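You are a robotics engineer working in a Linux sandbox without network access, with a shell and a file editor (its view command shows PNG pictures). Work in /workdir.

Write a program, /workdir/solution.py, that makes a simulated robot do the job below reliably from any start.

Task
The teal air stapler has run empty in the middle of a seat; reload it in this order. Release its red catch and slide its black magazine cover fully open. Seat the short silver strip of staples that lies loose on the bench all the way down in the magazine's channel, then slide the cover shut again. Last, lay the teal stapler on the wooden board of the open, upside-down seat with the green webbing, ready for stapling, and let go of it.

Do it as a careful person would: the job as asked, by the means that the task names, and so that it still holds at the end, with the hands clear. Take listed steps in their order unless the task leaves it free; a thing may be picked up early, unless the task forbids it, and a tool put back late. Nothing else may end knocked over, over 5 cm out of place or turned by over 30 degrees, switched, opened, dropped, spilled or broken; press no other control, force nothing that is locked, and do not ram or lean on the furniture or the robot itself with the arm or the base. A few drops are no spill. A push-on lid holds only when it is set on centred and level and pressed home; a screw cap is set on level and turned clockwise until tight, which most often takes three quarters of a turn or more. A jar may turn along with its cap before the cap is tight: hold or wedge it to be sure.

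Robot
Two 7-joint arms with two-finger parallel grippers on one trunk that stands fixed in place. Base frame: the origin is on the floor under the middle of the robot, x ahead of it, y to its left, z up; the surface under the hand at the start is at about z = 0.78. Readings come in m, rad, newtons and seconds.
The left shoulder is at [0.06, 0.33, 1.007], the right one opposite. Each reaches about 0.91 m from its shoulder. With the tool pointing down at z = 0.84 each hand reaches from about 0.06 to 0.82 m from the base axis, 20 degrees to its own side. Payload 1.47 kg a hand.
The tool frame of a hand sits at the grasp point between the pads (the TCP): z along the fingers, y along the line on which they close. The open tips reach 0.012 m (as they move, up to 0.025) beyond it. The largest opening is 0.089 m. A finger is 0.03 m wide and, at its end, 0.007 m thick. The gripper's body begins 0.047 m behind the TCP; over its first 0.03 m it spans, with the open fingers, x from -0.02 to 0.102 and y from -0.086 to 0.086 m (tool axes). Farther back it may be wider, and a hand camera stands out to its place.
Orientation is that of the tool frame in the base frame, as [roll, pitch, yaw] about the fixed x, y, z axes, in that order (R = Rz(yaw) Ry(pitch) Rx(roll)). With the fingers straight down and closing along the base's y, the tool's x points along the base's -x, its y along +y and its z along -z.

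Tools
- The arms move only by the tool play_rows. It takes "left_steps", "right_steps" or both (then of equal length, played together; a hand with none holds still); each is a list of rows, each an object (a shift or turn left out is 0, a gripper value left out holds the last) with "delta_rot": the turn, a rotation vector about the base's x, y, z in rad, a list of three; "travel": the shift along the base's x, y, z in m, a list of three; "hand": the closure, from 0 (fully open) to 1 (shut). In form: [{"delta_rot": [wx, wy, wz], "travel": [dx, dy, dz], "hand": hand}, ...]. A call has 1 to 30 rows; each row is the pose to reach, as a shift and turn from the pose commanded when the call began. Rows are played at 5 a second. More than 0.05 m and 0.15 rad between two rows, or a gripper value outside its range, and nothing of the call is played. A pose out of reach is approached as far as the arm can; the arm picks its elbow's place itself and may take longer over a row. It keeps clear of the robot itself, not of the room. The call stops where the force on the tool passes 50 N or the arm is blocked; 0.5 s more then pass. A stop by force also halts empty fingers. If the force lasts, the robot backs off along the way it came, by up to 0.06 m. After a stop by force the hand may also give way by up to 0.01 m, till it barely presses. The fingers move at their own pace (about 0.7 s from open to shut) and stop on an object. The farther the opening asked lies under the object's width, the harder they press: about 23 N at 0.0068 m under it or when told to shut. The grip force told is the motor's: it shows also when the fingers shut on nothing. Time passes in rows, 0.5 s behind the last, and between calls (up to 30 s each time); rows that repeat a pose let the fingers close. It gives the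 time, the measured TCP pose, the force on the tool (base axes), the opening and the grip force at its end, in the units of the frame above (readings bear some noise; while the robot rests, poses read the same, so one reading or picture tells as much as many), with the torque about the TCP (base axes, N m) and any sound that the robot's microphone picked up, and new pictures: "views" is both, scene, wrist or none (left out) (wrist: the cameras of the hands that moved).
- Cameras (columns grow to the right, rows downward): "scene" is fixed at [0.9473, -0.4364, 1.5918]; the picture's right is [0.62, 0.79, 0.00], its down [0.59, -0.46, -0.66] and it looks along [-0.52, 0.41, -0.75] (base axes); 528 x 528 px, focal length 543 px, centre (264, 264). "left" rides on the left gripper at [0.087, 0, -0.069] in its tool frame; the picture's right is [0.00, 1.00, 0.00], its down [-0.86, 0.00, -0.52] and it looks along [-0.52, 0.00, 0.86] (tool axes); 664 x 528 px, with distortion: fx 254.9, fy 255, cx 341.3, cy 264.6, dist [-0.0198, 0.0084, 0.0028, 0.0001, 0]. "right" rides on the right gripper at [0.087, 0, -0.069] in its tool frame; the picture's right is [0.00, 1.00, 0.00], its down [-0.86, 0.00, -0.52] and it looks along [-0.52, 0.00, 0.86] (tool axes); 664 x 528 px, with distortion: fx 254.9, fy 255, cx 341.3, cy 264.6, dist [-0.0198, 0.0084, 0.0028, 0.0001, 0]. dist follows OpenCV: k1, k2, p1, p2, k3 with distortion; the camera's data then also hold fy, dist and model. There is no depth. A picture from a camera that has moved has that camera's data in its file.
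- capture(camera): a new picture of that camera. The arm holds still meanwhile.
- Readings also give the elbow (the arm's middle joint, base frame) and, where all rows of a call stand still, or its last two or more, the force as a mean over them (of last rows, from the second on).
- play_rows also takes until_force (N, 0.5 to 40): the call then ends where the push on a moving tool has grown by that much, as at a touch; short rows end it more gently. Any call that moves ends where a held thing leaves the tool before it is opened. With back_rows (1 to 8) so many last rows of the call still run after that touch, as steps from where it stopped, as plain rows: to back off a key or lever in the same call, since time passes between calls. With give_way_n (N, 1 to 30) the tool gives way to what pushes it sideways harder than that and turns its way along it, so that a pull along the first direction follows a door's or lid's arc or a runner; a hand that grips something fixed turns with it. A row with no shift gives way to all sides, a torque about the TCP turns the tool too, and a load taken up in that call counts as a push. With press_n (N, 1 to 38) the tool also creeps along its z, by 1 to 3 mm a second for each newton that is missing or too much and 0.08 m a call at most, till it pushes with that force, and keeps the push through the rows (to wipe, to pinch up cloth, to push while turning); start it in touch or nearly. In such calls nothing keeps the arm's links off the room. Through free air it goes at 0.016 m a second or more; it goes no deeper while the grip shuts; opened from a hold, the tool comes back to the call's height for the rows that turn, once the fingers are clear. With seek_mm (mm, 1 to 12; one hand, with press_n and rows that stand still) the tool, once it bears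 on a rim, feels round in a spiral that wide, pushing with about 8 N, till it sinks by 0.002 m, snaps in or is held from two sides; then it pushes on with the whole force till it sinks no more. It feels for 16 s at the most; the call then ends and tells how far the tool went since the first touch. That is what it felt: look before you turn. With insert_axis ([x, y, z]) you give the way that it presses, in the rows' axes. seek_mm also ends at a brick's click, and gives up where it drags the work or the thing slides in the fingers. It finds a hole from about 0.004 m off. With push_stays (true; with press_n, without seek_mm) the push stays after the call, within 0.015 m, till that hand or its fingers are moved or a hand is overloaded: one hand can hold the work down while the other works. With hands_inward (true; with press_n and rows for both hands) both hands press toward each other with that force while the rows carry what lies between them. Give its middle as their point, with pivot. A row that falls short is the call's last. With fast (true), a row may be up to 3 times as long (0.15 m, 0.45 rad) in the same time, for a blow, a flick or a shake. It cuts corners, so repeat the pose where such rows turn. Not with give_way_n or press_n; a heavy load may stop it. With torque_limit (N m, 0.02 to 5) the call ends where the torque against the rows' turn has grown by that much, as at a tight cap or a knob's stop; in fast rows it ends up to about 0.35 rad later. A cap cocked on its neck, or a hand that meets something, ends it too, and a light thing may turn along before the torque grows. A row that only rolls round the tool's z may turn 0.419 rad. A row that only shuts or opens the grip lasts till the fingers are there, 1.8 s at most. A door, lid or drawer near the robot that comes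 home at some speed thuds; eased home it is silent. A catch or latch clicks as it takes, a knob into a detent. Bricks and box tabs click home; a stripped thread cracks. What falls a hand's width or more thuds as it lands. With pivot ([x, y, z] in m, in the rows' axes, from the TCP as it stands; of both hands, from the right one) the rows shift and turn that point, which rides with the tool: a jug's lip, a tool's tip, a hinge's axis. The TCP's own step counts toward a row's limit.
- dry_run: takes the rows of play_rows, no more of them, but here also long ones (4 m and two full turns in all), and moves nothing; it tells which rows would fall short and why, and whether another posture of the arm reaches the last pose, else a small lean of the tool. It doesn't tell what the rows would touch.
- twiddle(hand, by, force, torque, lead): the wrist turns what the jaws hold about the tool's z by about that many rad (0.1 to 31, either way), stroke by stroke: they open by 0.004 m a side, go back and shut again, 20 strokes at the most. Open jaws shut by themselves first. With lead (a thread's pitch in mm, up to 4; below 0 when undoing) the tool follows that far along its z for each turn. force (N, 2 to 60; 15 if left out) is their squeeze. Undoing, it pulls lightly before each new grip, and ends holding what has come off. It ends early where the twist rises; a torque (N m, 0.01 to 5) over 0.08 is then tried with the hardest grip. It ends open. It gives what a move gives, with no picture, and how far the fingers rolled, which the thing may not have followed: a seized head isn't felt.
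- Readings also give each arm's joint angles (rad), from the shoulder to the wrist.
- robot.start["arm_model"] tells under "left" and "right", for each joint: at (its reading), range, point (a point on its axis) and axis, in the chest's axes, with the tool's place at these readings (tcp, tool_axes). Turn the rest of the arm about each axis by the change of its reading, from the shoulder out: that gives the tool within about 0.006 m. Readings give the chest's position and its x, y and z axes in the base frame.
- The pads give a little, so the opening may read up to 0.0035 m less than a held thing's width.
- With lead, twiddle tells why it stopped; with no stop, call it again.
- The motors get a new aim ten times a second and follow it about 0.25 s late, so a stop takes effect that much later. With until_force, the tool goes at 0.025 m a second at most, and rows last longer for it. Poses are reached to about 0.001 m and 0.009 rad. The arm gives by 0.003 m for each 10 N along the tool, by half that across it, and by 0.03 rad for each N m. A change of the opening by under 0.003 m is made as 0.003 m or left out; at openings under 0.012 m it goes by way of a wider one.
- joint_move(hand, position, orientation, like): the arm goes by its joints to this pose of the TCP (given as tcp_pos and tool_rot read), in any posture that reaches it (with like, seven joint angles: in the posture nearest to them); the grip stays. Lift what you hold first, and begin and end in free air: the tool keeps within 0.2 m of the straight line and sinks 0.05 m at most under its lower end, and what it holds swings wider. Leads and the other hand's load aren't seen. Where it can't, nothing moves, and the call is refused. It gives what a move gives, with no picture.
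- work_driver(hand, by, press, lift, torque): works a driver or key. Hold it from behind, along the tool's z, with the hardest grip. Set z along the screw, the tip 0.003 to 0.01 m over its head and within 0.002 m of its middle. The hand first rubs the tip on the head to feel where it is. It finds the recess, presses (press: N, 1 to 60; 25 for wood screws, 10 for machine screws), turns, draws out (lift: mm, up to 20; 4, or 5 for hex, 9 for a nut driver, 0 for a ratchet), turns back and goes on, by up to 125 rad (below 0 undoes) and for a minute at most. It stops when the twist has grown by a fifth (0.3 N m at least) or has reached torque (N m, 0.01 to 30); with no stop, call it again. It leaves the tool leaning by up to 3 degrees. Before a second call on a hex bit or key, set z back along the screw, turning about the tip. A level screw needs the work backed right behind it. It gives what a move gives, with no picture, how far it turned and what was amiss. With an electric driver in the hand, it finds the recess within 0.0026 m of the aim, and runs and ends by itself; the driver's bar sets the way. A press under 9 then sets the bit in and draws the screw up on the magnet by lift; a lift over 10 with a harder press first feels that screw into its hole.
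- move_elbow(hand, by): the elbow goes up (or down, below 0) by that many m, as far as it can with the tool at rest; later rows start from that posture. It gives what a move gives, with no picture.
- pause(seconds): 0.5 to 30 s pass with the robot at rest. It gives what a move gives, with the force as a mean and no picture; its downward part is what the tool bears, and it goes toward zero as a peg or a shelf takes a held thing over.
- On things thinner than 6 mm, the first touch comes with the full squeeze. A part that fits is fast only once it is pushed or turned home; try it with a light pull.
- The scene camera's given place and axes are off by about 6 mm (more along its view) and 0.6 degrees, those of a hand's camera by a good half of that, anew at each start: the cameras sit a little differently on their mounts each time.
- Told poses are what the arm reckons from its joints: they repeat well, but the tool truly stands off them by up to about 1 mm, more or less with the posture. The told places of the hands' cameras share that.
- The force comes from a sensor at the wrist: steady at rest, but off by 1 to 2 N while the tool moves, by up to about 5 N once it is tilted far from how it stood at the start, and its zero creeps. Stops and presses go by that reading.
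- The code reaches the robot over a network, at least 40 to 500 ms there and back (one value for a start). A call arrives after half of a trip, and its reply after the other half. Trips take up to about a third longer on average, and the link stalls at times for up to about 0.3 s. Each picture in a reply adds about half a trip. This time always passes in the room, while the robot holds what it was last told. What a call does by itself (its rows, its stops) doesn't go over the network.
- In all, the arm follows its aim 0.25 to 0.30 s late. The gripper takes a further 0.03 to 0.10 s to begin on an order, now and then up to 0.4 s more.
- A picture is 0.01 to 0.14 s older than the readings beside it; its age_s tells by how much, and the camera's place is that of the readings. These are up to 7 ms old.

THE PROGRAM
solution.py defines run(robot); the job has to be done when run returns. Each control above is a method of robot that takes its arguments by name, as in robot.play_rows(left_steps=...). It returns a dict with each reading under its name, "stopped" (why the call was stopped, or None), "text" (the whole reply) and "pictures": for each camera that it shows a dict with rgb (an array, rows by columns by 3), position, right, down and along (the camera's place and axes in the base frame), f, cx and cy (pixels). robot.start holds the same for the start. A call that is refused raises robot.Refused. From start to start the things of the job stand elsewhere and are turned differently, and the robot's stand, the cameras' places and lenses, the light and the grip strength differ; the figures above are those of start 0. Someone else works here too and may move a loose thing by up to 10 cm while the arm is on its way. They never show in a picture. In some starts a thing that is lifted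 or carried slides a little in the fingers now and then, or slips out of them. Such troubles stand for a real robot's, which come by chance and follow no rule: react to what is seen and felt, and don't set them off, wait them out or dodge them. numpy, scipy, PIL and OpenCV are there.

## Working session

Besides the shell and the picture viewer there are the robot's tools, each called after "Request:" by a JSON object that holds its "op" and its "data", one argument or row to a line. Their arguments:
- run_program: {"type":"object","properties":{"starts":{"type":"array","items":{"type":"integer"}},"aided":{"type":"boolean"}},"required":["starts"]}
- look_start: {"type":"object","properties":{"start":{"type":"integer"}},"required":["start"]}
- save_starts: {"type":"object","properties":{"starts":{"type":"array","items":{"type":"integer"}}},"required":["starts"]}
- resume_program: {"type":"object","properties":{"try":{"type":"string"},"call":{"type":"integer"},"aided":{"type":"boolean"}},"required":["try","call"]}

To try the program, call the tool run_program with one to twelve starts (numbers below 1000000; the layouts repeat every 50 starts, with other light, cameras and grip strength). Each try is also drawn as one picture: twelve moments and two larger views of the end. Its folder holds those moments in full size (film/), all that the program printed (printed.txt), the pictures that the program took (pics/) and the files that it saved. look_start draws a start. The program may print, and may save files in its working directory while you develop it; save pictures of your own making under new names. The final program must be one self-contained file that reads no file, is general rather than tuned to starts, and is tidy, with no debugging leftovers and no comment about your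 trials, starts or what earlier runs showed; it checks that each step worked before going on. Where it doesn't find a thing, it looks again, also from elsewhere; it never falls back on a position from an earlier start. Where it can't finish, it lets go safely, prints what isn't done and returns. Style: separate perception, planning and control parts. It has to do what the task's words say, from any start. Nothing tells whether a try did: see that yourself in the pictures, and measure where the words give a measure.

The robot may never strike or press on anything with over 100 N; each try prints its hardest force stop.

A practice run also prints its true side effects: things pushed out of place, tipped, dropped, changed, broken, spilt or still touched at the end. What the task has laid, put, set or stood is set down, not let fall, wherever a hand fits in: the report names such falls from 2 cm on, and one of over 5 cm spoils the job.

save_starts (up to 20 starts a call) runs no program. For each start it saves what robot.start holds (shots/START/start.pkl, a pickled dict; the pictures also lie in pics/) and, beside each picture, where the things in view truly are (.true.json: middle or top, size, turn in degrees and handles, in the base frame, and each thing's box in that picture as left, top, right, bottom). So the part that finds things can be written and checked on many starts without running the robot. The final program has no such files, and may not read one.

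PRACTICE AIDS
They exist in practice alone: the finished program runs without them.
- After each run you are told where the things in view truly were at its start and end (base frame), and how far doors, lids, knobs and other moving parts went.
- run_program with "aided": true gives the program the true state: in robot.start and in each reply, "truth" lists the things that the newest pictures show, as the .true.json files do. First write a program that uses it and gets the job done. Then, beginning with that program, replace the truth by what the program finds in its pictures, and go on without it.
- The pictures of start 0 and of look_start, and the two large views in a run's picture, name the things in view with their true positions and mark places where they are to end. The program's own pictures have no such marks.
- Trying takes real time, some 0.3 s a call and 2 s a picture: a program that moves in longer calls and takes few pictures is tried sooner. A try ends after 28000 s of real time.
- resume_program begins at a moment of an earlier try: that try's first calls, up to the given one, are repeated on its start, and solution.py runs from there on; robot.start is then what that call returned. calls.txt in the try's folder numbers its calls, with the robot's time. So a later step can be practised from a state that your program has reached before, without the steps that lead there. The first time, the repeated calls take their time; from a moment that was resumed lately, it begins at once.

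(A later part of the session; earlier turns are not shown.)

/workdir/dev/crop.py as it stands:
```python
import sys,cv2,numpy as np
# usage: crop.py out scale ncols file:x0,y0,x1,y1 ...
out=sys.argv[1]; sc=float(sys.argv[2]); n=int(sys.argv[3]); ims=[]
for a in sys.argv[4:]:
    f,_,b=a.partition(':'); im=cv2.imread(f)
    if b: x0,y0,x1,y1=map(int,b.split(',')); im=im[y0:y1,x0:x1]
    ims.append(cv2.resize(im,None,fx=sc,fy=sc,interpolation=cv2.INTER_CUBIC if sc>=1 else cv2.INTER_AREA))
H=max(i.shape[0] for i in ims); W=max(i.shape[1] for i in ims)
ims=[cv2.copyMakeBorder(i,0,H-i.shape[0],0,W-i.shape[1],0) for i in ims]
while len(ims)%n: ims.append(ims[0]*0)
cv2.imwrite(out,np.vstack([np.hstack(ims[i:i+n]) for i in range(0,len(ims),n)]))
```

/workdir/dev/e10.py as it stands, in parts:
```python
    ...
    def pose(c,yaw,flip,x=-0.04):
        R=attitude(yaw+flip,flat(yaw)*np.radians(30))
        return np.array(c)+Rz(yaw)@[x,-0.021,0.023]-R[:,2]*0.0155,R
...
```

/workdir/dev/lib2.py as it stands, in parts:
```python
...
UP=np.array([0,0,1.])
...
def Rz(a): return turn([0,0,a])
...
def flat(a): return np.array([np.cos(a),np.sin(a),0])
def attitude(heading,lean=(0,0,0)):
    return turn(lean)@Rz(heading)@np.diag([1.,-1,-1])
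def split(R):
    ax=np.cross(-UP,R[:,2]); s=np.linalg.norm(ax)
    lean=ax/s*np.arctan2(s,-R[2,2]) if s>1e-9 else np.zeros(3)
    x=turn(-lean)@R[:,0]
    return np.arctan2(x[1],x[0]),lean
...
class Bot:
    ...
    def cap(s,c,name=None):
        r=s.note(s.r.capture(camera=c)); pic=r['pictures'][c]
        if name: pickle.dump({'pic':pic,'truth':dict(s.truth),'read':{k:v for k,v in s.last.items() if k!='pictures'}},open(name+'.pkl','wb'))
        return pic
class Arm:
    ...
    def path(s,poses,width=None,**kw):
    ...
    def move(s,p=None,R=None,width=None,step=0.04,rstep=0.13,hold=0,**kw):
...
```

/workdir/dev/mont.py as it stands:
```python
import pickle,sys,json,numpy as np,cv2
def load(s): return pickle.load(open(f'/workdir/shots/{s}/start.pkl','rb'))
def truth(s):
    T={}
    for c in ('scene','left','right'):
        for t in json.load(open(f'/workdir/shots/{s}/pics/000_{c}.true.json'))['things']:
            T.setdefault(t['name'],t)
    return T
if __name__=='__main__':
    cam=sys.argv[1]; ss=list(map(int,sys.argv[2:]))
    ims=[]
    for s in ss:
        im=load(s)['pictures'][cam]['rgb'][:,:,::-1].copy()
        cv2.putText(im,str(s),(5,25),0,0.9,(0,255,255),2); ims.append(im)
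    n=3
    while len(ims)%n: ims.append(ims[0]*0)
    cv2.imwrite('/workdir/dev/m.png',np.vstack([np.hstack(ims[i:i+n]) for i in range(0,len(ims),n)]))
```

View /workdir/dev/m.png

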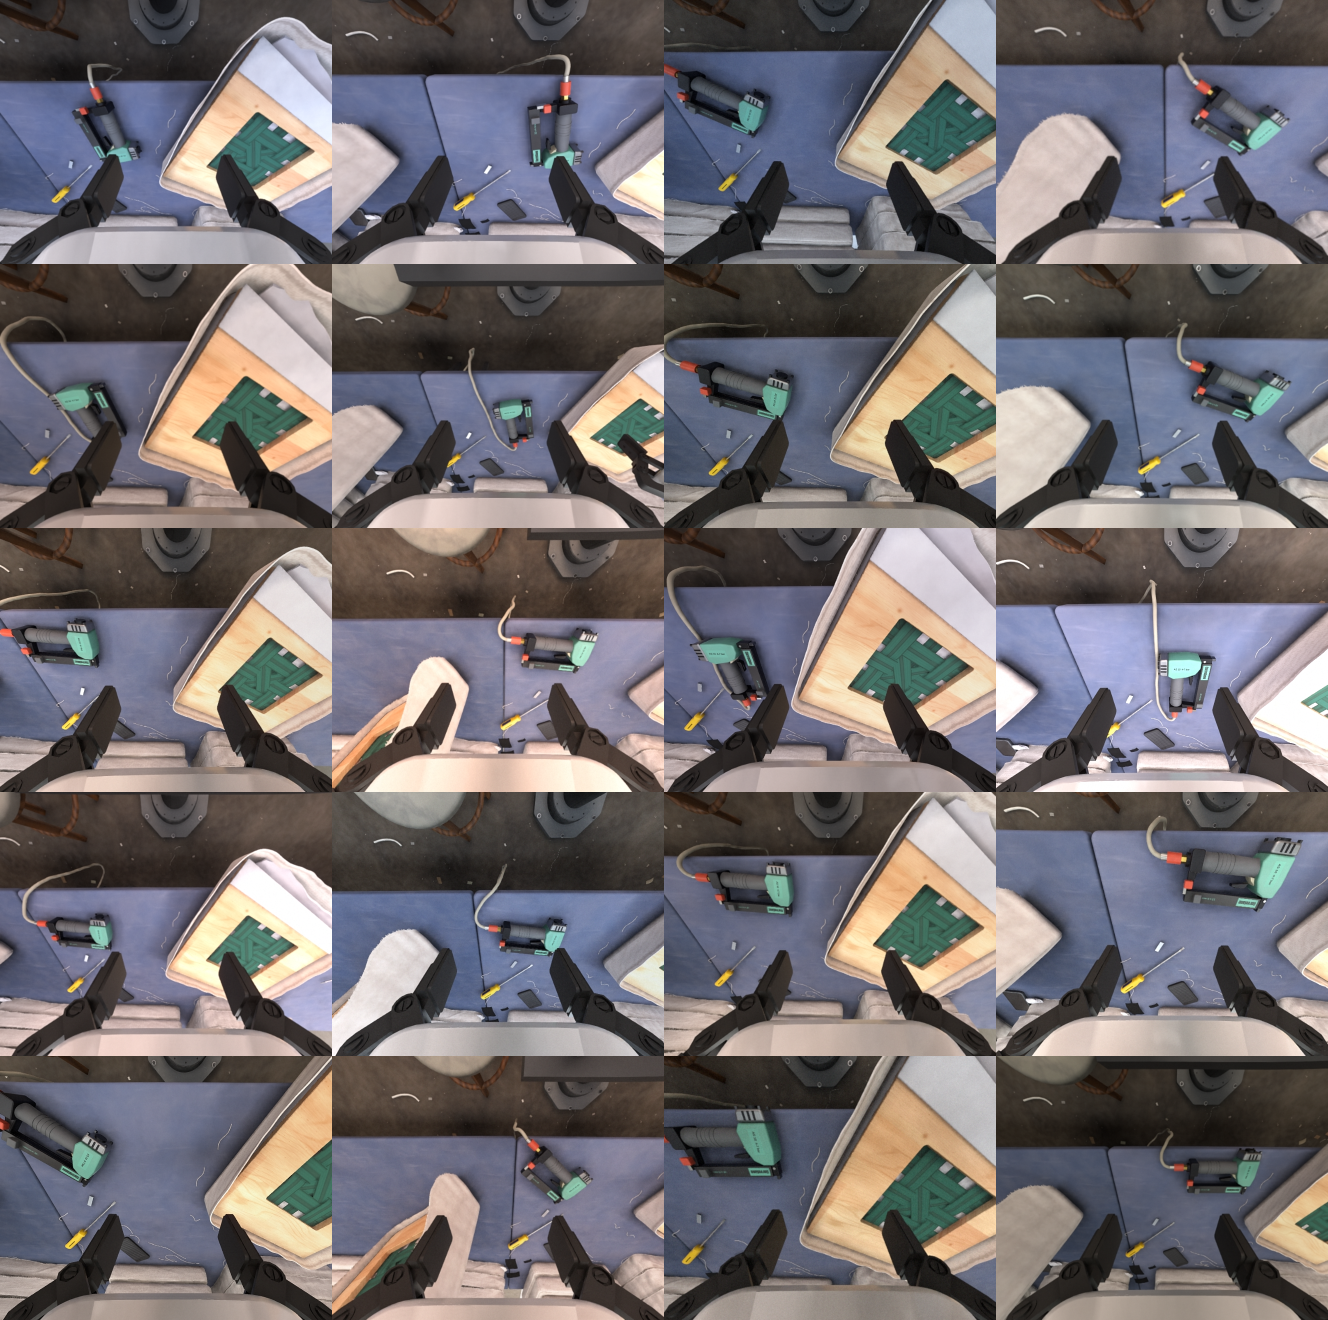

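```bash
cd /workdir; cat > dev/cl.py <<'E'
import sys; sys.path.insert(0,'/workdir/dev')
from mont import *; from geo import *; from kin import *; from lib2 import *
for s in range(30):
    st=load(s); T=truth(s); a=T['air stapler']; c=np.array(a['centre'])*[1,1,0]; yaw=np.radians(a['yaw']); S=Rz(yaw)
    B=T['board of the open seat']; SB=Rz(np.radians(B['yaw'])); b=np.array(B['top'])*[1,1,0]; sh=b-[0.524,0.308,0]
    def dist(p):
        q=abs((p-b)@SB)[:2]-[0.245,0.22]; return np.linalg.norm(np.maximum(q,0))
    hand=min(dist(c+S@[x,y,0]) for x in np.linspace(-0.07,0.07,5) for y in (-0.03,-0.08,-0.14))
    body=min(dist(c+S@[x,y,0]) for x in np.linspace(-0.134,0.112,7) for y in (-0.07,0,0.065))
    k=Kin(st['arm_model']['right']); o=[]
    for flip in (0,np.pi):
        R=attitude(yaw+flip,flat(yaw)*np.radians(30)); P=c+S@[-0.04,-0.021,0.803]-R[:,2]*0.0155
        best=None
        for j7 in (-2,0,2):
            q0=np.array(st['right_joint angles']); q0[6]=j7
            q,e=k.ik(P-R[:,2]*0.06,R,q0)
            if best is None or e<best[1]-1e-4: best=(q,e)
        o.append('%.3f J7 %.1f'%(best[1],best[0][6]))
    print(s,(c-sh)[:2].round(2),sh[:2].round(2),a['yaw'],'hand %.3f body %.3f'%(hand,body),o, np.round(st['left_tcp_pos'],2),np.round(st['right_tcp_pos'],2))
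E
python3 dev/cl.py
```

```text
0 [ 0.49 -0.15] [0. 0.] 173.0 hand 0.005 body 0.073 ['0.000 J7 -2.4', '0.000 J7 0.6'] [0.46 0.04 1.01] [ 0.35 -0.3   1.1 ]
1 [ 0.44 -0.15] [0.05 0.  ] -170.0 hand 0.044 body 0.055 ['0.000 J7 -2.5', '0.000 J7 0.4'] [0.39 0.04 1.06] [ 0.41 -0.29  1.03]
2 [ 0.43 -0.32] [0.05 0.  ] -121.0 hand 0.272 body 0.208 ['0.000 J7 1.7', '0.000 J7 -1.3'] [0.46 0.01 1.08] [ 0.44 -0.47  1.02]
3 [ 0.54 -0.12] [0.1 0. ] 11.0 hand 0.129 body 0.034 ['0.000 J7 -0.6', '0.000 J7 -2.6'] [0.45 0.1  1.03] [ 0.34 -0.19  1.12]
4 [ 0.43 -0.22] [0.1 0. ] -111.0 hand 0.196 body 0.117 ['0.000 J7 1.7', '0.000 J7 -1.4'] [0.46 0.02 1.02] [ 0.46 -0.38  1.02]
5 [ 0.4  -0.34] [ 0.05 -0.05] -96.0 hand 0.327 body 0.229 ['0.000 J7 0.7', '0.000 J7 -1.9'] [ 0.39 -0.05  1.08] [ 0.36 -0.53  1.09]
6 [ 0.56 -0.16] [0.05 0.  ] -1.0 hand 0.176 body 0.081 ['0.000 J7 -0.6', '0.000 J7 -2.5'] [0.45 0.12 1.04] [ 0.41 -0.21  1.02]
7 [ 0.46 -0.32] [ 0.1  -0.05] -98.0 hand 0.274 body 0.186 ['0.000 J7 0.7', '0.000 J7 -1.7'] [ 0.39 -0.02  1.11] [ 0.39 -0.43  1.08]
8 [ 0.39 -0.21] [0. 0.] -96.0 hand 0.212 body 0.114 ['0.000 J7 1.6', '0.000 J7 -1.5'] [0.39 0.04 1.08] [ 0.43 -0.32  1.01]
9 [ 0.41 -0.37] [0. 0.] -130.0 hand 0.301 body 0.248 ['0.000 J7 1.8', '0.000 J7 -1.1'] [ 0.46 -0.08  1.04] [ 0.33 -0.52  1.12]
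10 [ 0.39 -0.16] [0.05 0.  ] -90.0 hand 0.181 body 0.078 ['0.000 J7 -3.0', '0.000 J7 0.1'] [0.45 0.09 1.01] [ 0.36 -0.29  1.09]
11 [ 0.45 -0.34] [0.05 0.05] -72.0 hand 0.324 body 0.211 ['0.000 J7 1.3', '0.000 J7 -1.3'] [0.46 0.02 1.09] [ 0.37 -0.28  1.11]
12 [ 0.45 -0.29] [0.05 0.  ] -106.0 hand 0.243 body 0.166 ['0.000 J7 1.3', '0.000 J7 -1.6'] [ 0.46 -0.03  1.04] [ 0.4  -0.43  1.05]
13 [ 0.59 -0.16] [0.05 0.  ] -179.0 hand 0.007 body 0.077 ['0.000 J7 -2.7', '0.000 J7 0.3'] [0.39 0.06 1.1 ] [ 0.43 -0.29  1.05]
14 [ 0.56 -0.13] [0.1  0.05] -176.0 hand 0.000 body 0.049 ['0.038 J7 -2.7', '0.041 J7 0.4'] [0.43 0.17 1.03] [ 0.42 -0.19  1.06]
15 [ 0.44 -0.25] [0.05 0.  ] -179.0 hand 0.118 body 0.162 ['0.000 J7 -3.1', '0.000 J7 -0.3'] [0.46 0.02 1.06] [ 0.4  -0.38  1.06]
16 [ 0.43 -0.36] [0. 0.] -136.0 hand 0.271 body 0.227 ['0.000 J7 2.0', '0.000 J7 -1.0'] [ 0.39 -0.05  1.07] [ 0.38 -0.52  1.09]
17 [ 0.46 -0.28] [0.05 0.  ] -85.0 hand 0.257 body 0.149 ['0.000 J7 0.7', '0.000 J7 -2.4'] [0.46 0.04 1.01] [ 0.47 -0.42  1.05]
18 [ 0.43 -0.25] [0.1 0. ] -168.0 hand 0.136 body 0.148 ['0.000 J7 -2.4', '0.000 J7 -0.4'] [0.46 0.01 1.05] [ 0.42 -0.4   1.01]
19 [ 0.49 -0.18] [0.   0.05] 84.0 hand 0.109 body 0.067 ['0.000 J7 -0.7', '0.000 J7 2.3'] [0.45 0.12 1.04] [ 0.45 -0.23  1.09]
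20 [ 0.39 -0.3 ] [ 0.05 -0.05] -100.0 hand 0.294 body 0.201 ['0.000 J7 1.0', '0.000 J7 -2.1'] [ 0.46 -0.02  1.04] [ 0.34 -0.42  1.12]
21 [ 0.45 -0.34] [0.05 0.05] -103.0 hand 0.291 body 0.211 ['0.000 J7 1.2', '0.000 J7 -1.9'] [0.46 0.02 1.03] [ 0.39 -0.38  1.11]
22 [ 0.48 -0.28] [ 0.1  -0.05] -89.0 hand 0.238 body 0.136 ['0.000 J7 0.6', '0.000 J7 -1.8'] [ 0.46 -0.02  1.1 ] [ 0.34 -0.37  1.12]
23 [ 0.45 -0.26] [0.05 0.  ] -117.0 hand 0.211 body 0.145 ['0.000 J7 -2.8', '0.000 J7 0.2'] [0.53 0.04 1.02] [ 0.36 -0.29  1.09]
24 [ 0.39 -0.29] [0.1 0. ] -88.0 hand 0.296 body 0.191 ['0.000 J7 1.8', '0.000 J7 -0.3'] [0.5  0.02 1.06] [ 0.36 -0.29  1.09]
25 [ 0.4  -0.26] [0. 0.] -124.0 hand 0.229 body 0.169 ['0.000 J7 2.0', '0.000 J7 -1.0'] [ 0.39 -0.03  1.07] [ 0.4  -0.43  1.03]
26 [ 0.41 -0.26] [0. 0.] -116.0 hand 0.230 body 0.161 ['0.000 J7 1.8', '0.000 J7 -1.3'] [0.46 0.   1.08] [ 0.33 -0.4   1.12]
27 [ 0.44 -0.17] [ 0.05 -0.05] -170.0 hand 0.052 body 0.064 ['0.000 J7 -2.6', '0.000 J7 0.4'] [0.52 0.03 1.01] [ 0.37 -0.28  1.11]
28 [ 0.41 -0.28] [0. 0.] -63.0 hand 0.310 body 0.195 ['0.000 J7 0.4', '0.000 J7 -2.7'] [ 0.49 -0.01  1.04] [ 0.47 -0.44  1.01]
29 [ 0.44 -0.33] [0.   0.05] -93.0 hand 0.295 body 0.197 ['0.000 J7 2.0', '0.000 J7 -0.2'] [0.39 0.03 1.06] [ 0.39 -0.32  1.08]
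```

```bash
cd /workdir; ls runs/007_start0/pics | grep png | tr '\n' ' '; ls runs/006_start0/pics | grep png | tr '\n' ' '; P=runs/007_start0/pics; python3 dev/crop.py dev/m.png 1 2 $(ls $P/*left.png | tail -6)
```

```text
000_left.png 000_right.png 000_scene.png 012_right.png 019_right.png 040_right.png 046_right.png 048_right.png 054_right.png 057_right.png 059_left.png 061_left.png 064_left.png 065_right.png 066_scene.png 068_left.png 070_left.png 073_right.png 077_left.png 079_left.png 081_left.png 084_left.png 086_left.png 000_left.png 000_right.png 000_scene.png 009_right.png 013_right.png 018_right.png 022_right.png 025_left.png 035_right.png 049_right.png 053_right.png 061_right.png 064_right.png 068_right.png 072_right.png 
```

View /workdir/dev/m.png

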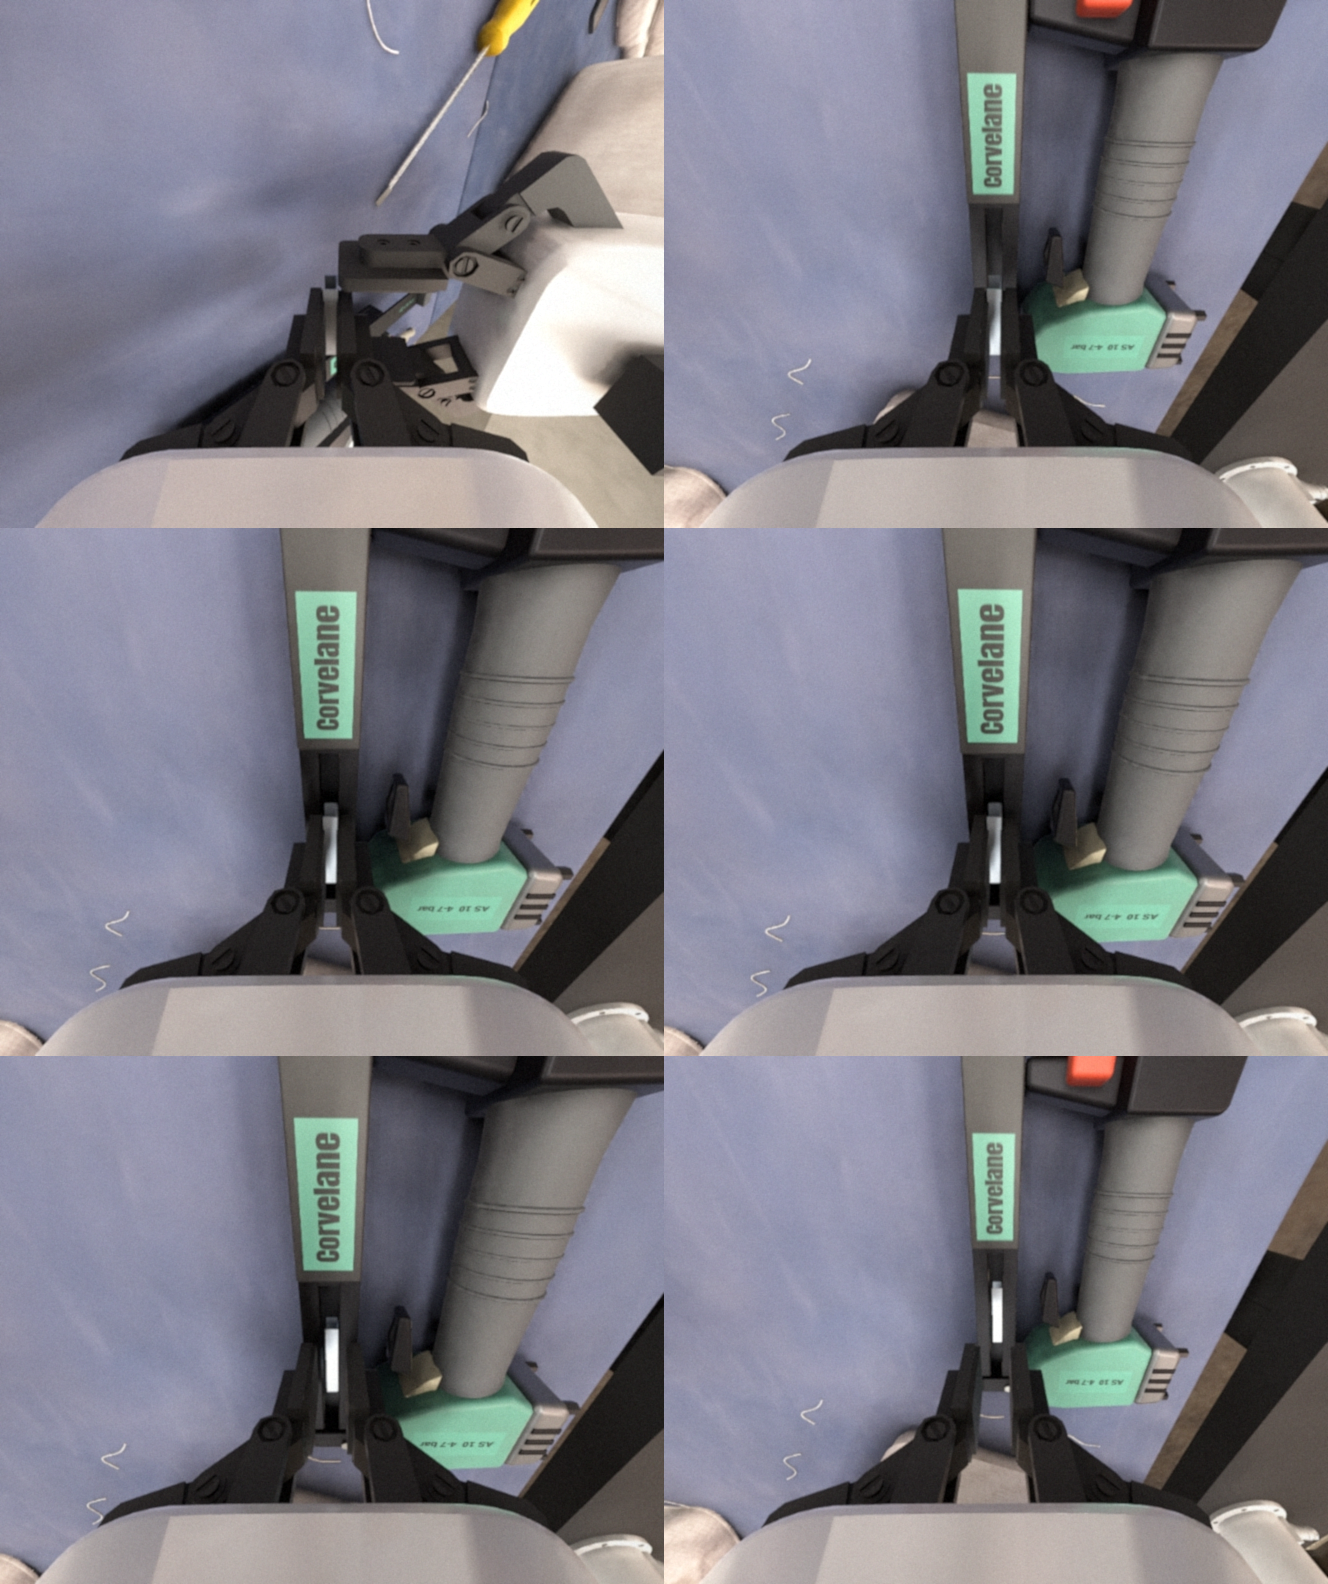

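```bash
cd /workdir; cat > dev/e11.py <<'E'
def run(robot):
    b=Bot(robot); T=b.truth; L=b.left; Rr=b.right
    a=T['air stapler']; c=np.array(a['centre'])*[1,1,0]
    n=[0]
    def shot(A,tag):
        b.cap(A.h,'d_%s_%s_%02d'%(tag,A.h,n[0])); n[0]+=1
    B=np.array(T['board of the open seat']['top'])
    L.move([0.42,0.25,1.1],attitude(0)); shot(L,'seat')
    L.move([0.45,0.25,1.1],attitude(-np.pi/2)); shot(L,'seat')
    L.move([0.5,0.3,1.15],attitude(0)); shot(L,'seat')
    Rr.move([0.42,-0.22,1.1],attitude(0)); shot(Rr,'all')
    for A,hs in ((Rr,(-100,-45,0,45,90,135)),(L,(90,45,0,-45,-90,-140))):
        for i,h in enumerate(hs):
            h=np.radians(h)
            z=(0.88,0.93)[i%2]
            A.move(c+UP*z-flat(h)*0.05,attitude(h),width=(0.089,0.047,0.054)[i%3]); shot(A,'st')
            A.move(c+UP*0.9-flat(h+np.pi/2)*0.06-flat(h)*0.04,attitude(h,flat(h)*0.5)); shot(A,'st')
        if A is Rr:
            s=np.array(T['staple strip']['centre'])*[1,1,0]
            for h,z in ((90,0.95),(20,0.88),(-60,0.86),(-118,0.84)):
                A.move(s+UP*z,attitude(np.radians(h)),width=0.054); shot(A,'strip')
            A.move([0.4,-0.45,1.05])
E
cat dev/lib2.py dev/e11.py > solution.py
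```

```text
(no output)
```

Request:
{"op": "run_program", "data": {
  "starts": [10,1,25],
  "aided": true
}}

```text
start 10: the program ran to its end; ended at 104 s after 65 calls; force stops 0; side effects: none; picture: runs/014_start10/film.png
truly, at the start (base frame, m): magazine cover middle [0.486, -0.148, 0.813], slid to 0.0 (shut 0.0, open 0.095); staple strip middle [0.66, -0.34, 0.783], turned -28.0 degrees; teal stapler magazine top [0.486, -0.096, 0.797], turned -90.0 degrees; air stapler middle [0.435, -0.158, 0.803], turned -90.0 degrees; board of the open seat top [0.574, 0.308, 0.85], turned -121.0 degrees; loose thread middle [0.469, 0.045, 0.781]; loose thread middle [0.578, 0.0, 0.781]; stapler trigger middle [0.45, -0.108, 0.803], turned to -0.0 degrees (shut 0.0, open 17.0); seat cover edge middle [0.569, 0.31, 0.841], its own corners [[0.505, 0.628, 0.882], [0.251, 0.213, 0.882], [0.64, 0.012, 0.885], [0.869, 0.388, 0.886]], 36% lying open; teal stapler catch middle [0.462, -0.225, 0.816], slid to -0.0 (shut 0.0, open 0.01); open seat middle [0.572, 0.305, 0.817], turned -121.0 degrees; seat wadding middle [0.379, 0.421, 0.841], its own corners [[0.455, 0.57, 0.852], [0.281, 0.3, 0.854], [0.281, 0.243, 0.829], [0.493, 0.589, 0.829]], 86% lying open
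truly, at the end (base frame, m): magazine cover middle [0.486, -0.148, 0.813], slid to 0.0 (shut 0.0, open 0.095); staple strip middle [0.66, -0.34, 0.783], turned -28.0 degrees; teal stapler magazine top [0.486, -0.096, 0.797], turned -90.0 degrees; air stapler middle [0.435, -0.158, 0.803], turned -90.0 degrees; board of the open seat top [0.574, 0.308, 0.85], turned -121.0 degrees; stapler trigger middle [0.45, -0.108, 0.803], turned to -0.0 degrees (shut 0.0, open 17.0); teal stapler catch middle [0.462, -0.225, 0.816], slid to -0.0 (shut 0.0, open 0.01); loose thread middle [0.469, 0.045, 0.781]; loose thread middle [0.578, 0.0, 0.781]; loose thread middle [0.789, -0.247, 0.781]; seat cover edge middle [0.569, 0.31, 0.841], its own corners [[0.505, 0.628, 0.882], [0.251, 0.213, 0.882], [0.64, 0.012, 0.885], [0.869, 0.388, 0.886]], 36% lying open; loose thread middle [0.731, -0.463, 0.781]; open seat middle [0.572, 0.305, 0.817], turned -121.0 degrees
truly, parts that move: magazine cover slides from 0 (shut) to 95 (open) mm: 0 at the start, 0 to 0 on the way, 0 at the end; stapler trigger turns from 0 (shut) to 17 (open) degrees: -0 at the start, -0 to -0 on the way, -0 at the end; teal stapler catch slides from 0 (shut) to 10 (open) mm: -0 at the start, -0 to -0 on the way, -0 at the end

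start 1: the program ran to its end; ended at 82 s after 65 calls; force stops 0; side effects: none; picture: runs/014_start1/film.png
truly, at the start (base frame, m): magazine cover middle [0.506, -0.203, 0.813], slid to 0.0 (shut 0.0, open 0.095); staple strip middle [0.66, -0.34, 0.783], turned -28.0 degrees; teal stapler magazine top [0.558, -0.193, 0.797], turned -170.0 degrees; air stapler middle [0.488, -0.154, 0.803], turned -170.0 degrees; board of the open seat top [0.574, 0.308, 0.85], turned -121.0 degrees; teal stapler catch middle [0.426, -0.193, 0.816], slid to -0.0 (shut 0.0, open 0.01); stapler trigger middle [0.539, -0.161, 0.803], turned to -0.0 degrees (shut 0.0, open 17.0); loose thread middle [0.469, 0.045, 0.781]; loose thread middle [0.578, 0.0, 0.781]; seat cover edge middle [0.569, 0.31, 0.841], its own corners [[0.505, 0.628, 0.882], [0.251, 0.213, 0.882], [0.64, 0.012, 0.885], [0.869, 0.388, 0.886]], 36% lying open; open seat middle [0.572, 0.305, 0.817], turned -121.0 degrees; seat wadding middle [0.379, 0.421, 0.841], its own corners [[0.455, 0.57, 0.852], [0.281, 0.3, 0.854], [0.281, 0.243, 0.829], [0.493, 0.589, 0.829]], 86% lying open; loose thread middle [0.731, -0.463, 0.781]
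truly, at the end (base frame, m): magazine cover middle [0.506, -0.203, 0.813], slid to 0.0 (shut 0.0, open 0.095); staple strip middle [0.66, -0.34, 0.783], turned -28.0 degrees; teal stapler magazine top [0.558, -0.193, 0.797], turned -170.0 degrees; air stapler middle [0.488, -0.154, 0.803], turned -170.0 degrees; board of the open seat top [0.574, 0.308, 0.85], turned -121.0 degrees; stapler trigger middle [0.539, -0.161, 0.803], turned to -0.0 degrees (shut 0.0, open 17.0); teal stapler catch middle [0.426, -0.193, 0.816], slid to -0.0 (shut 0.0, open 0.01); loose thread middle [0.578, 0.0, 0.781]; loose thread middle [0.469, 0.045, 0.781]; loose thread middle [0.739, 0.0, 0.781]; loose thread middle [0.789, -0.247, 0.781]; seat cover edge middle [0.569, 0.31, 0.841], its own corners [[0.505, 0.628, 0.882], [0.251, 0.213, 0.882], [0.64, 0.012, 0.885], [0.869, 0.388, 0.886]], 36% lying open; loose thread middle [0.847, -0.219, 0.781]; open seat middle [0.572, 0.305, 0.817], turned -121.0 degrees; loose thread middle [0.731, -0.463, 0.781]
truly, parts that move: magazine cover slides from 0 (shut) to 95 (open) mm: 0 at the start, 0 to 0 on the way, 0 at the end; teal stapler catch slides from 0 (shut) to 10 (open) mm: -0 at the start, -0 to -0 on the way, -0 at the end; stapler trigger turns from 0 (shut) to 17 (open) degrees: -0 at the start, -0 to -0 on the way, -0 at the end

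start 25: the program ran to its end; ended at 93 s after 65 calls; force stops 0; side effects: none; picture: runs/014_start25/film.png
truly, at the start (base frame, m): magazine cover middle [0.452, -0.283, 0.813], slid to 0.0 (shut 0.0, open 0.095); staple strip middle [0.61, -0.34, 0.783], turned -28.0 degrees; teal stapler magazine top [0.481, -0.24, 0.797], turned -124.0 degrees; air stapler middle [0.404, -0.263, 0.803], turned -124.0 degrees; board of the open seat top [0.524, 0.308, 0.85], turned -121.0 degrees; teal stapler catch middle [0.389, -0.334, 0.816], slid to -0.0 (shut 0.0, open 0.01); loose thread middle [0.419, 0.045, 0.781]; stapler trigger middle [0.444, -0.23, 0.803], turned to -0.0 degrees (shut 0.0, open 17.0); loose thread middle [0.528, 0.0, 0.781]; loose thread middle [0.681, -0.463, 0.781]; flat screwdriver middle [0.717, -0.374, 0.791], turned 132.0 degrees; seat cover edge middle [0.519, 0.31, 0.841], its own corners [[0.455, 0.628, 0.882], [0.201, 0.213, 0.882], [0.59, 0.012, 0.885], [0.819, 0.388, 0.886]], 36% lying open; open seat middle [0.522, 0.305, 0.817], turned -121.0 degrees; seat standing on its edge middle [0.602, -0.832, 1.022], turned -57.0 degrees
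truly, at the end (base frame, m): magazine cover middle [0.452, -0.283, 0.813], slid to 0.0 (shut 0.0, open 0.095); staple strip middle [0.61, -0.34, 0.783], turned -28.0 degrees; teal stapler magazine top [0.481, -0.24, 0.797], turned -124.0 degrees; air stapler middle [0.404, -0.263, 0.803], turned -124.0 degrees; board of the open seat top [0.524, 0.308, 0.85], turned -121.0 degrees; stapler trigger middle [0.444, -0.23, 0.803], turned to -0.0 degrees (shut 0.0, open 17.0); teal stapler catch middle [0.389, -0.334, 0.816], slid to -0.0 (shut 0.0, open 0.01); loose thread middle [0.419, 0.045, 0.781]; loose thread middle [0.739, -0.247, 0.781]; loose thread middle [0.689, 0.0, 0.781]; loose thread middle [0.681, -0.463, 0.781]; loose thread middle [0.797, -0.219, 0.781]; flat screwdriver middle [0.717, -0.374, 0.791], turned 132.0 degrees; seat standing on its edge middle [0.602, -0.832, 1.022], turned -57.0 degrees
truly, parts that move: magazine cover slides from 0 (shut) to 95 (open) mm: 0 at the start, 0 to 0 on the way, 0 at the end; teal stapler catch slides from 0 (shut) to 10 (open) mm: -0 at the start, -0 to -0 on the way, -0 at the end; stapler trigger turns from 0 (shut) to 17 (open) degrees: -0 at the start, -0 to -0 on the way, -0 at the end
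```

```bash
cd /workdir; python3 dev/crop.py dev/m.png 0.5 4 $(ls runs/014_start10/pics/*.png | grep -v 000_ | head -24)
```

```text
(no output)
```

View /workdir/dev/m.png

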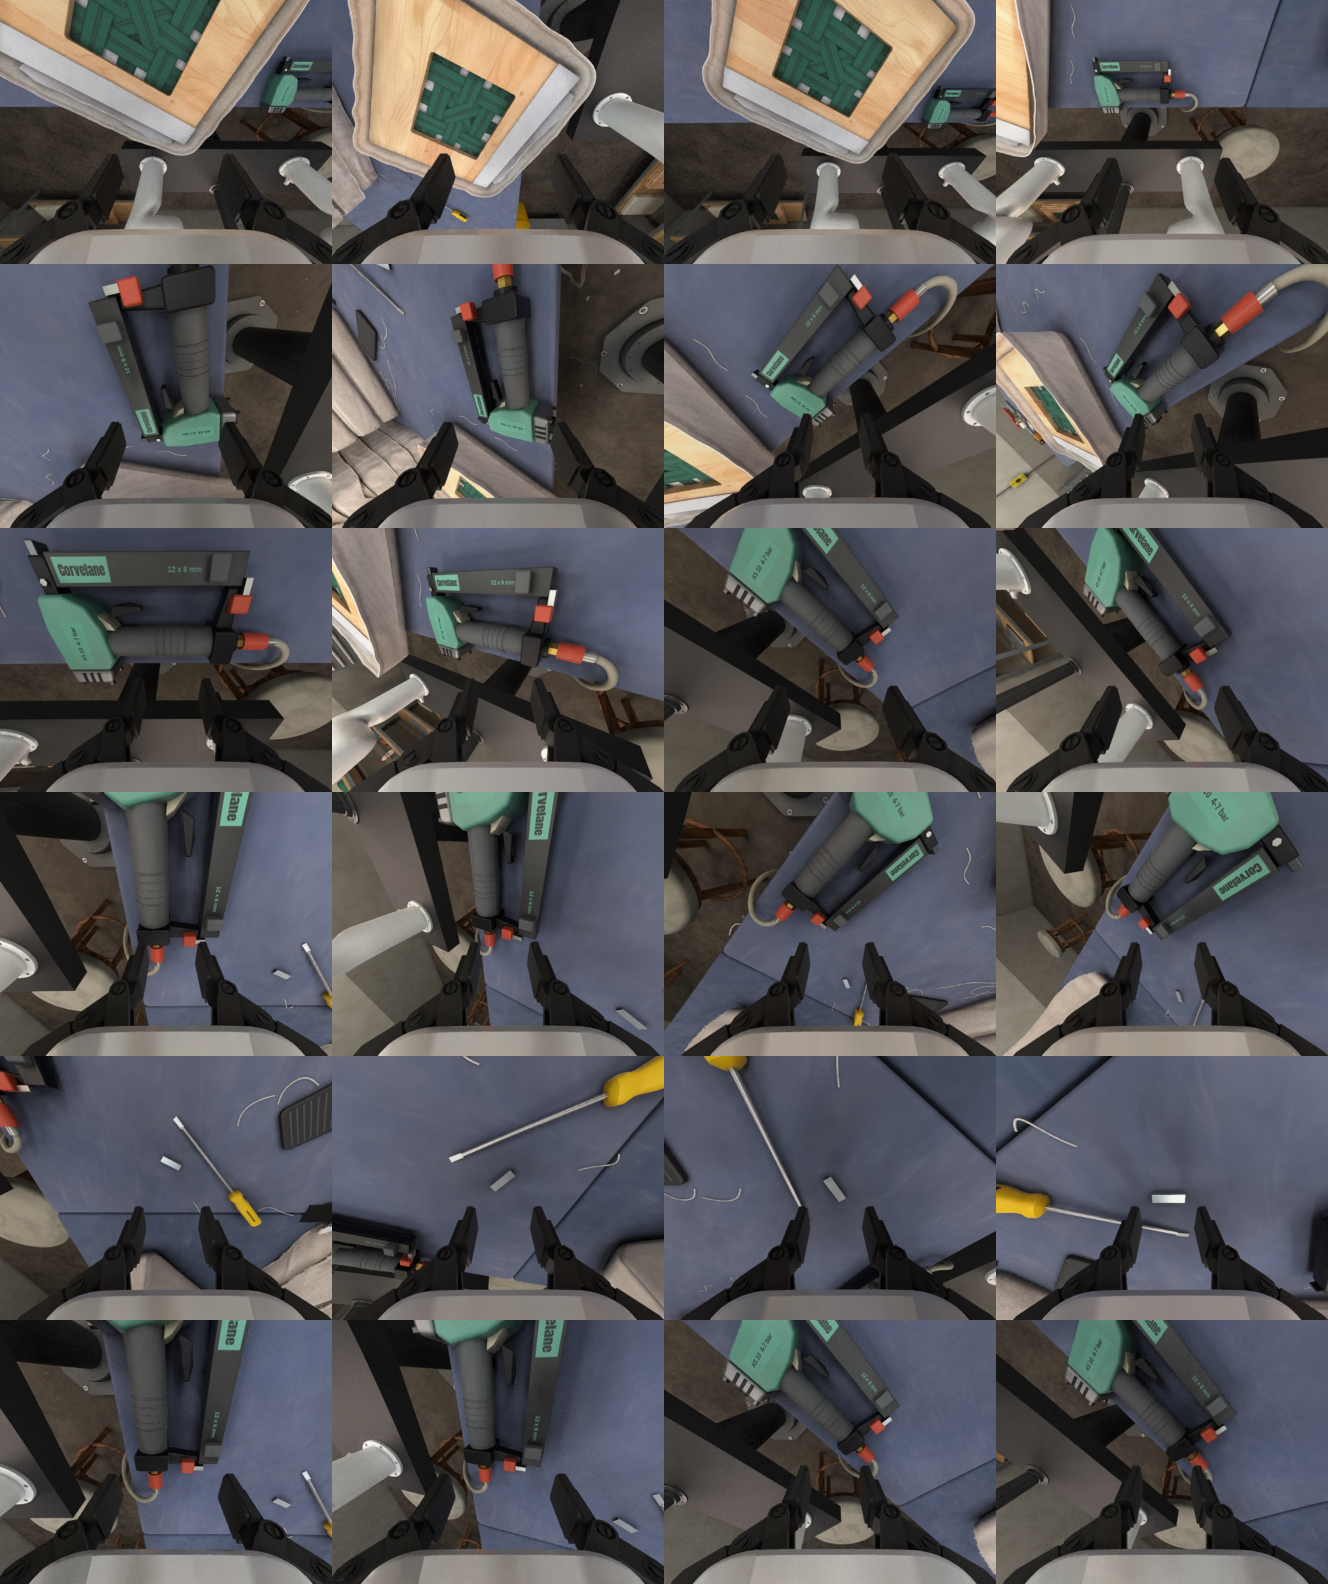

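```bash
mkdir -p /workdir/src; cd /workdir; cat > src/p0.py <<'E'
"""Reloads the teal air stapler and lays it on the board of the open seat.

The stapler is first put down on a free place that both hands reach. The left hand holds it while
the right hand works catch and cover. The strip lies flat but fits the channel only on edge, so the
right hand takes it by its ends and passes it to the left hand, which takes it by its faces.

Parts: geometry, perception, planning, control. Lengths are in m, angles in rad, forces in N.
"""
import copy
from dataclasses import dataclass, replace

import cv2
import numpy as np
from scipy import ndimage
from scipy.optimize import least_squares
from scipy.spatial.transform import Rotation

# ======================================================================================================
# Geometry
# ======================================================================================================

MM = 0.001
UP = np.array([0.0, 0.0, 1.0])
BENCH_Z = 0.78
MAX_OPENING = 0.089


def wrap(angle):
    return (angle + np.pi) % (2 * np.pi) - np.pi


def direction(yaw):
    return np.array([np.cos(yaw), np.sin(yaw), 0.0])


def about_z(yaw):
    return np.array([direction(yaw), direction(yaw + np.pi / 2), UP]).T


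def box(xs, ys, zs):
    return np.array([(x, y, z) for x in xs for y in ys for z in zs], float)


def tip_reach(opening):
    """How far the finger tips stand beyond the TCP at this opening."""
    return MM * np.interp(opening / MM, [0, 14, 22, 36, 47, 54, 63, 71, 80, 89],
                          [24.8, 25.3, 25.4, 24.5, 23.5, 22.5, 20.7, 18.4, 15.6, 12.3])


@dataclass(frozen=True)
class Frame:
    """Where a thing lies: a point of its underside and its turn about the vertical."""
    origin: np.ndarray
    yaw: float

    def to_base(self, points):
        return np.asarray(points, float) @ about_z(self.yaw).T + self.origin

    def to_local(self, points):
        return (np.asarray(points, float) - self.origin) @ about_z(self.yaw)

    def near(self, other, distance, angle):
        return (np.linalg.norm((self.origin - other.origin)[:2]) < distance
                and abs(wrap(self.yaw - other.yaw)) < angle)


@dataclass(frozen=True)
class Pose:
    """A tool pose. With no pitch and roll the fingers point down and the camera stands towards heading."""
    position: np.ndarray
    heading: float
    pitch: float = 0.0
    roll: float = 0.0

    @property
    def axes(self):
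        return Rotation.from_euler('xyz', [np.pi + self.roll, self.pitch, self.heading]).as_matrix()

    def shifted(self, shift):
        return replace(self, position=self.position + shift)

    def backed(self, distance):
        return self.shifted(-distance * self.axes[:, 2])

    def numbers(self):
        return np.r_[self.position, self.heading, self.pitch, self.roll]


E
cat > src/p1a.py <<'E'
# ======================================================================================================
# Perception
# ======================================================================================================

class View:
    """A picture with its camera. A hand camera's view also holds the hand's pose and opening."""

    def __init__(self, picture, tool=None, opening=None):
        self.rgb = np.asarray(picture['rgb'], np.float32)
        self.origin = np.array(picture['position'], float)
        self.axes = np.array([picture['right'], picture['down'], picture['along']], float)
        self.focal = np.array([picture['f'], picture.get('fy', picture['f'])], float)
        self.centre = np.array([picture['cx'], picture['cy']], float)
        self.distortion = np.array(picture.get('dist', [0] * 5), float)
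        self.tool, self.opening = tool, opening
        self._channels = {}

    def remounted(self, mount):
        """The same picture with the camera shifted by mount[:3] and turned by mount[3:], in its own axes."""
        view = copy.copy(self)
        view.origin = self.origin + mount[:3] @ self.axes
        view.axes = Rotation.from_rotvec(mount[3:]).as_matrix().T @ self.axes
        return view

    def project(self, points):
        """Pixels of base points; points that are behind or beside the camera land far outside."""
        local = (np.asarray(points, float) - self.origin) @ self.axes.T
        depth = np.maximum(local[..., 2], 1e-4)
        x, y = np.clip(local[..., 0] / depth, -4, 4), np.clip(local[..., 1] / depth, -4, 4)
        k1, k2, p1, p2, k3 = self.distortion
        r2 = np.minimum(x * x + y * y, 3.5)
        gain = 1 + r2 * (k1 + r2 * (k2 + r2 * k3))
        bent = np.stack([x * gain + 2 * p1 * x * y + p2 * (r2 + 2 * x * x),
                         y * gain + 2 * p2 * x * y + p1 * (r2 + 2 * y * y)], -1)
        return bent * self.focal + self.centre

    def channel(self, name):
        """The picture as one number per pixel that is high on things of the named colour."""
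        if name not in self._channels:
            smooth = cv2.GaussianBlur(self.rgb, (0, 0), 0.7)
            self._channels[name] = smooth @ np.float32(COLOUR_WEIGHTS[name])
        return self._channels[name]

    def finger_corners(self, length=0.03):
        """The corners of both finger plates, from the tip back by length."""
        tip, half = tip_reach(self.opening), self.opening / 2
        plates = [box((-0.015, 0.015), (side * half, side * (half + 0.007)), (tip - length, tip))
                  for side in (-1, 1)]
        return [plate @ self.tool.axes.T + self.tool.position for plate in plates]

    def unhidden(self):
        """1 where the picture shows the room, 0 where it shows the camera's own gripper."""
        mask = np.ones(self.rgb.shape[:2], np.uint8)
        if self.tool is None:
            return mask
        tip, half = tip_reach(self.opening), self.opening / 2
        solids = [box((-0.02, 0.036), (-0.05, 0.05), (-0.06, -0.044))]
        for side in (-1, 1):
            solids.append(box((-0.017, 0.017), (side * (half - 0.001), side * (half + 0.009)), (-0.03, tip + 0.001)))
            solids.append(box((-0.017, 0.011), (side * half, side * (half + 0.017)), (-0.03, tip - 0.007)))
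            solids.append(np.vstack([box((-0.02, 0.019), (side * half, side * (half + 0.022)), (tip - 0.033,)),
                                     box((-0.02, 0.019), (side * 0.005, side * (half + 0.062)), (-0.047,))]))
        for solid in solids:
            pixels = self.project(solid @ self.tool.axes.T + self.tool.position)
            cv2.fillConvexPoly(mask, cv2.convexHull(np.int32(pixels.round())), 0)
        return mask


def sample(image, pixels, outside=0.0):
    """Values of an image at an array of pixels, which has rows, columns and two coordinates."""
    pixels = np.float32(pixels)
    return cv2.remap(image, pixels[..., 0], pixels[..., 1], cv2.INTER_LINEAR,
                     borderMode=cv2.BORDER_CONSTANT, borderValue=(outside,) * 3)


def outline_samples(view, corners, spacing=3.0):
    """Points along the outline of a convex solid, as weights of its corners, and their outward normals."""
    pixels = view.project(corners)
    hull = cv2.convexHull(np.float32(pixels), returnPoints=False).ravel()
    weights, normals = [np.zeros((0, len(corners)))], [np.zeros((0, 2))]
    for a, b in zip(hull, np.roll(hull, -1)):
        side = pixels[b] - pixels[a]
        length = np.linalg.norm(side)
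        count = min(int(round(length / spacing)), 40)
        if count:
            along = (np.arange(count) + 0.5) / count
            share = np.zeros((count, len(corners)))
            share[:, a], share[:, b] = 1 - along, along
            weights.append(share)
            normals.append(np.tile([side[1] / length, -side[0] / length], (count, 1)))
    return np.vstack(weights), np.vstack(normals)


def match_outline(view, corners, colour, reach, visible):
    """Looks along the normals of a solid's outline for the place where its colour ends.

    Gives the corner weights, normals and found pixels of the points with an edge, and how many were in sight.
    """
    weights, normals = outline_samples(view, corners)
    if len(weights) == 0:
        return weights, normals, normals, 0
    pixels = view.project(weights @ corners)
    steps = np.arange(-reach - 1.5, reach + 1.6, 0.5)
    lines = pixels[:, None] + steps[:, None] * normals[:, None]
    in_sight = sample(visible, lines).min(axis=1) > 0
    profile = sample(view.channel(colour), lines)
    drop = profile[:, :-4] - profile[:, 4:]
    steps = steps[2:-2]
    best = np.argmax(drop * (1 - 0.3 * (steps / (reach + 1)) ** 2), axis=1).clip(1, len(steps) - 2)
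    before, peak, after = (drop[np.arange(len(drop)), best + k] for k in (-1, 0, 1))
    shift = steps[best] + 0.25 * ((after - before) / np.maximum(2 * peak - before - after, 1e-3)).clip(-2, 2)
    found = in_sight & (peak > LEAST_EDGE) & (peak > 0.97 * np.maximum(before, after))
    return weights[found], normals[found], (pixels + shift[:, None] * normals)[found], int(in_sight.sum())


COLOUR_WEIGHTS = {'teal': (-1, 1, 0), 'red': (1, -1, 0), 'dark': (-0.33, -0.33, -0.33), 'light': (1, 0, 0)}
LEAST_EDGE = 9.0
E
cat > dev/ds.py <<'E'
import sys,glob,pickle,numpy as np,cv2
sys.path.insert(0,'/workdir/dev')
def lib(*parts):
    import types
    m=types.ModuleType('sol'); sys.modules['sol']=m
    exec(compile(''.join(open('/workdir/src/%s.py'%p).read() for p in parts),'sol','exec'),m.__dict__); return m
def mkview(m,pic,read,hand):
    if hand=='scene': return m.View(pic)
    r,p,h=read[hand+'_tool_rot']
    return m.View(pic,m.Pose(np.array(read[hand+'_tcp_pos']),h,p,m.wrap(r-np.pi)),read[hand+'_width'])
def dataset(m,tag):
    out=[]
    for f in sorted(glob.glob('/workdir/runs/014_*/d_%s_*.pkl'%tag)):
        d=pickle.load(open(f,'rb')); hand=f.split('_')[-2]
        out.append((f.split('/')[-2],hand,mkview(m,d['pic'],d['read'],hand),d['truth']))
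    return out
def draw(m,view,solids,sc=3,im=None):
    if im is None: im=cv2.resize(view.rgb[:,:,::-1].astype(np.uint8),None,fx=sc,fy=sc,interpolation=cv2.INTER_CUBIC)
    for s in solids:
        px=(view.project(s)+0.5)*sc-0.5
        cv2.polylines(im,[cv2.convexHull(np.int32(px*16))],True,(0,255,255),1,cv2.LINE_AA,4)
    return im
E
cat > dev/t1.py <<'E'
from ds import *; import geo
m=lib('p0','p1a'); D=dataset(m,'st'); ims=[]
for i in (4,28,40):
    run,hand,v,T=D[i]; a=T['air stapler']; F=m.Frame(np.array(a['centre'])*[1,1,0]+[0,0,.78],np.radians(a['yaw']))
    print(run,hand,v.opening)
v=dataset(m,'strip')[1][2]
im=draw(m,v,v.finger_corners(),2); mk=cv2.resize(v.unhidden(),None,fx=2,fy=2,interpolation=0); im[mk==0,2]+=40
v=D[12][2]
im2=draw(m,v,v.finger_corners(),2); mk=cv2.resize(v.unhidden(),None,fx=2,fy=2,interpolation=0); im2[mk==0,2]+=40
cv2.imwrite('/workdir/dev/m.png',np.vstack([im[500:],im2[500:]]))
E
cd dev; python3 t1.py
```

```text
014_start1 left 0.0539
014_start10 left 0.054
014_start10 right 0.0536
```

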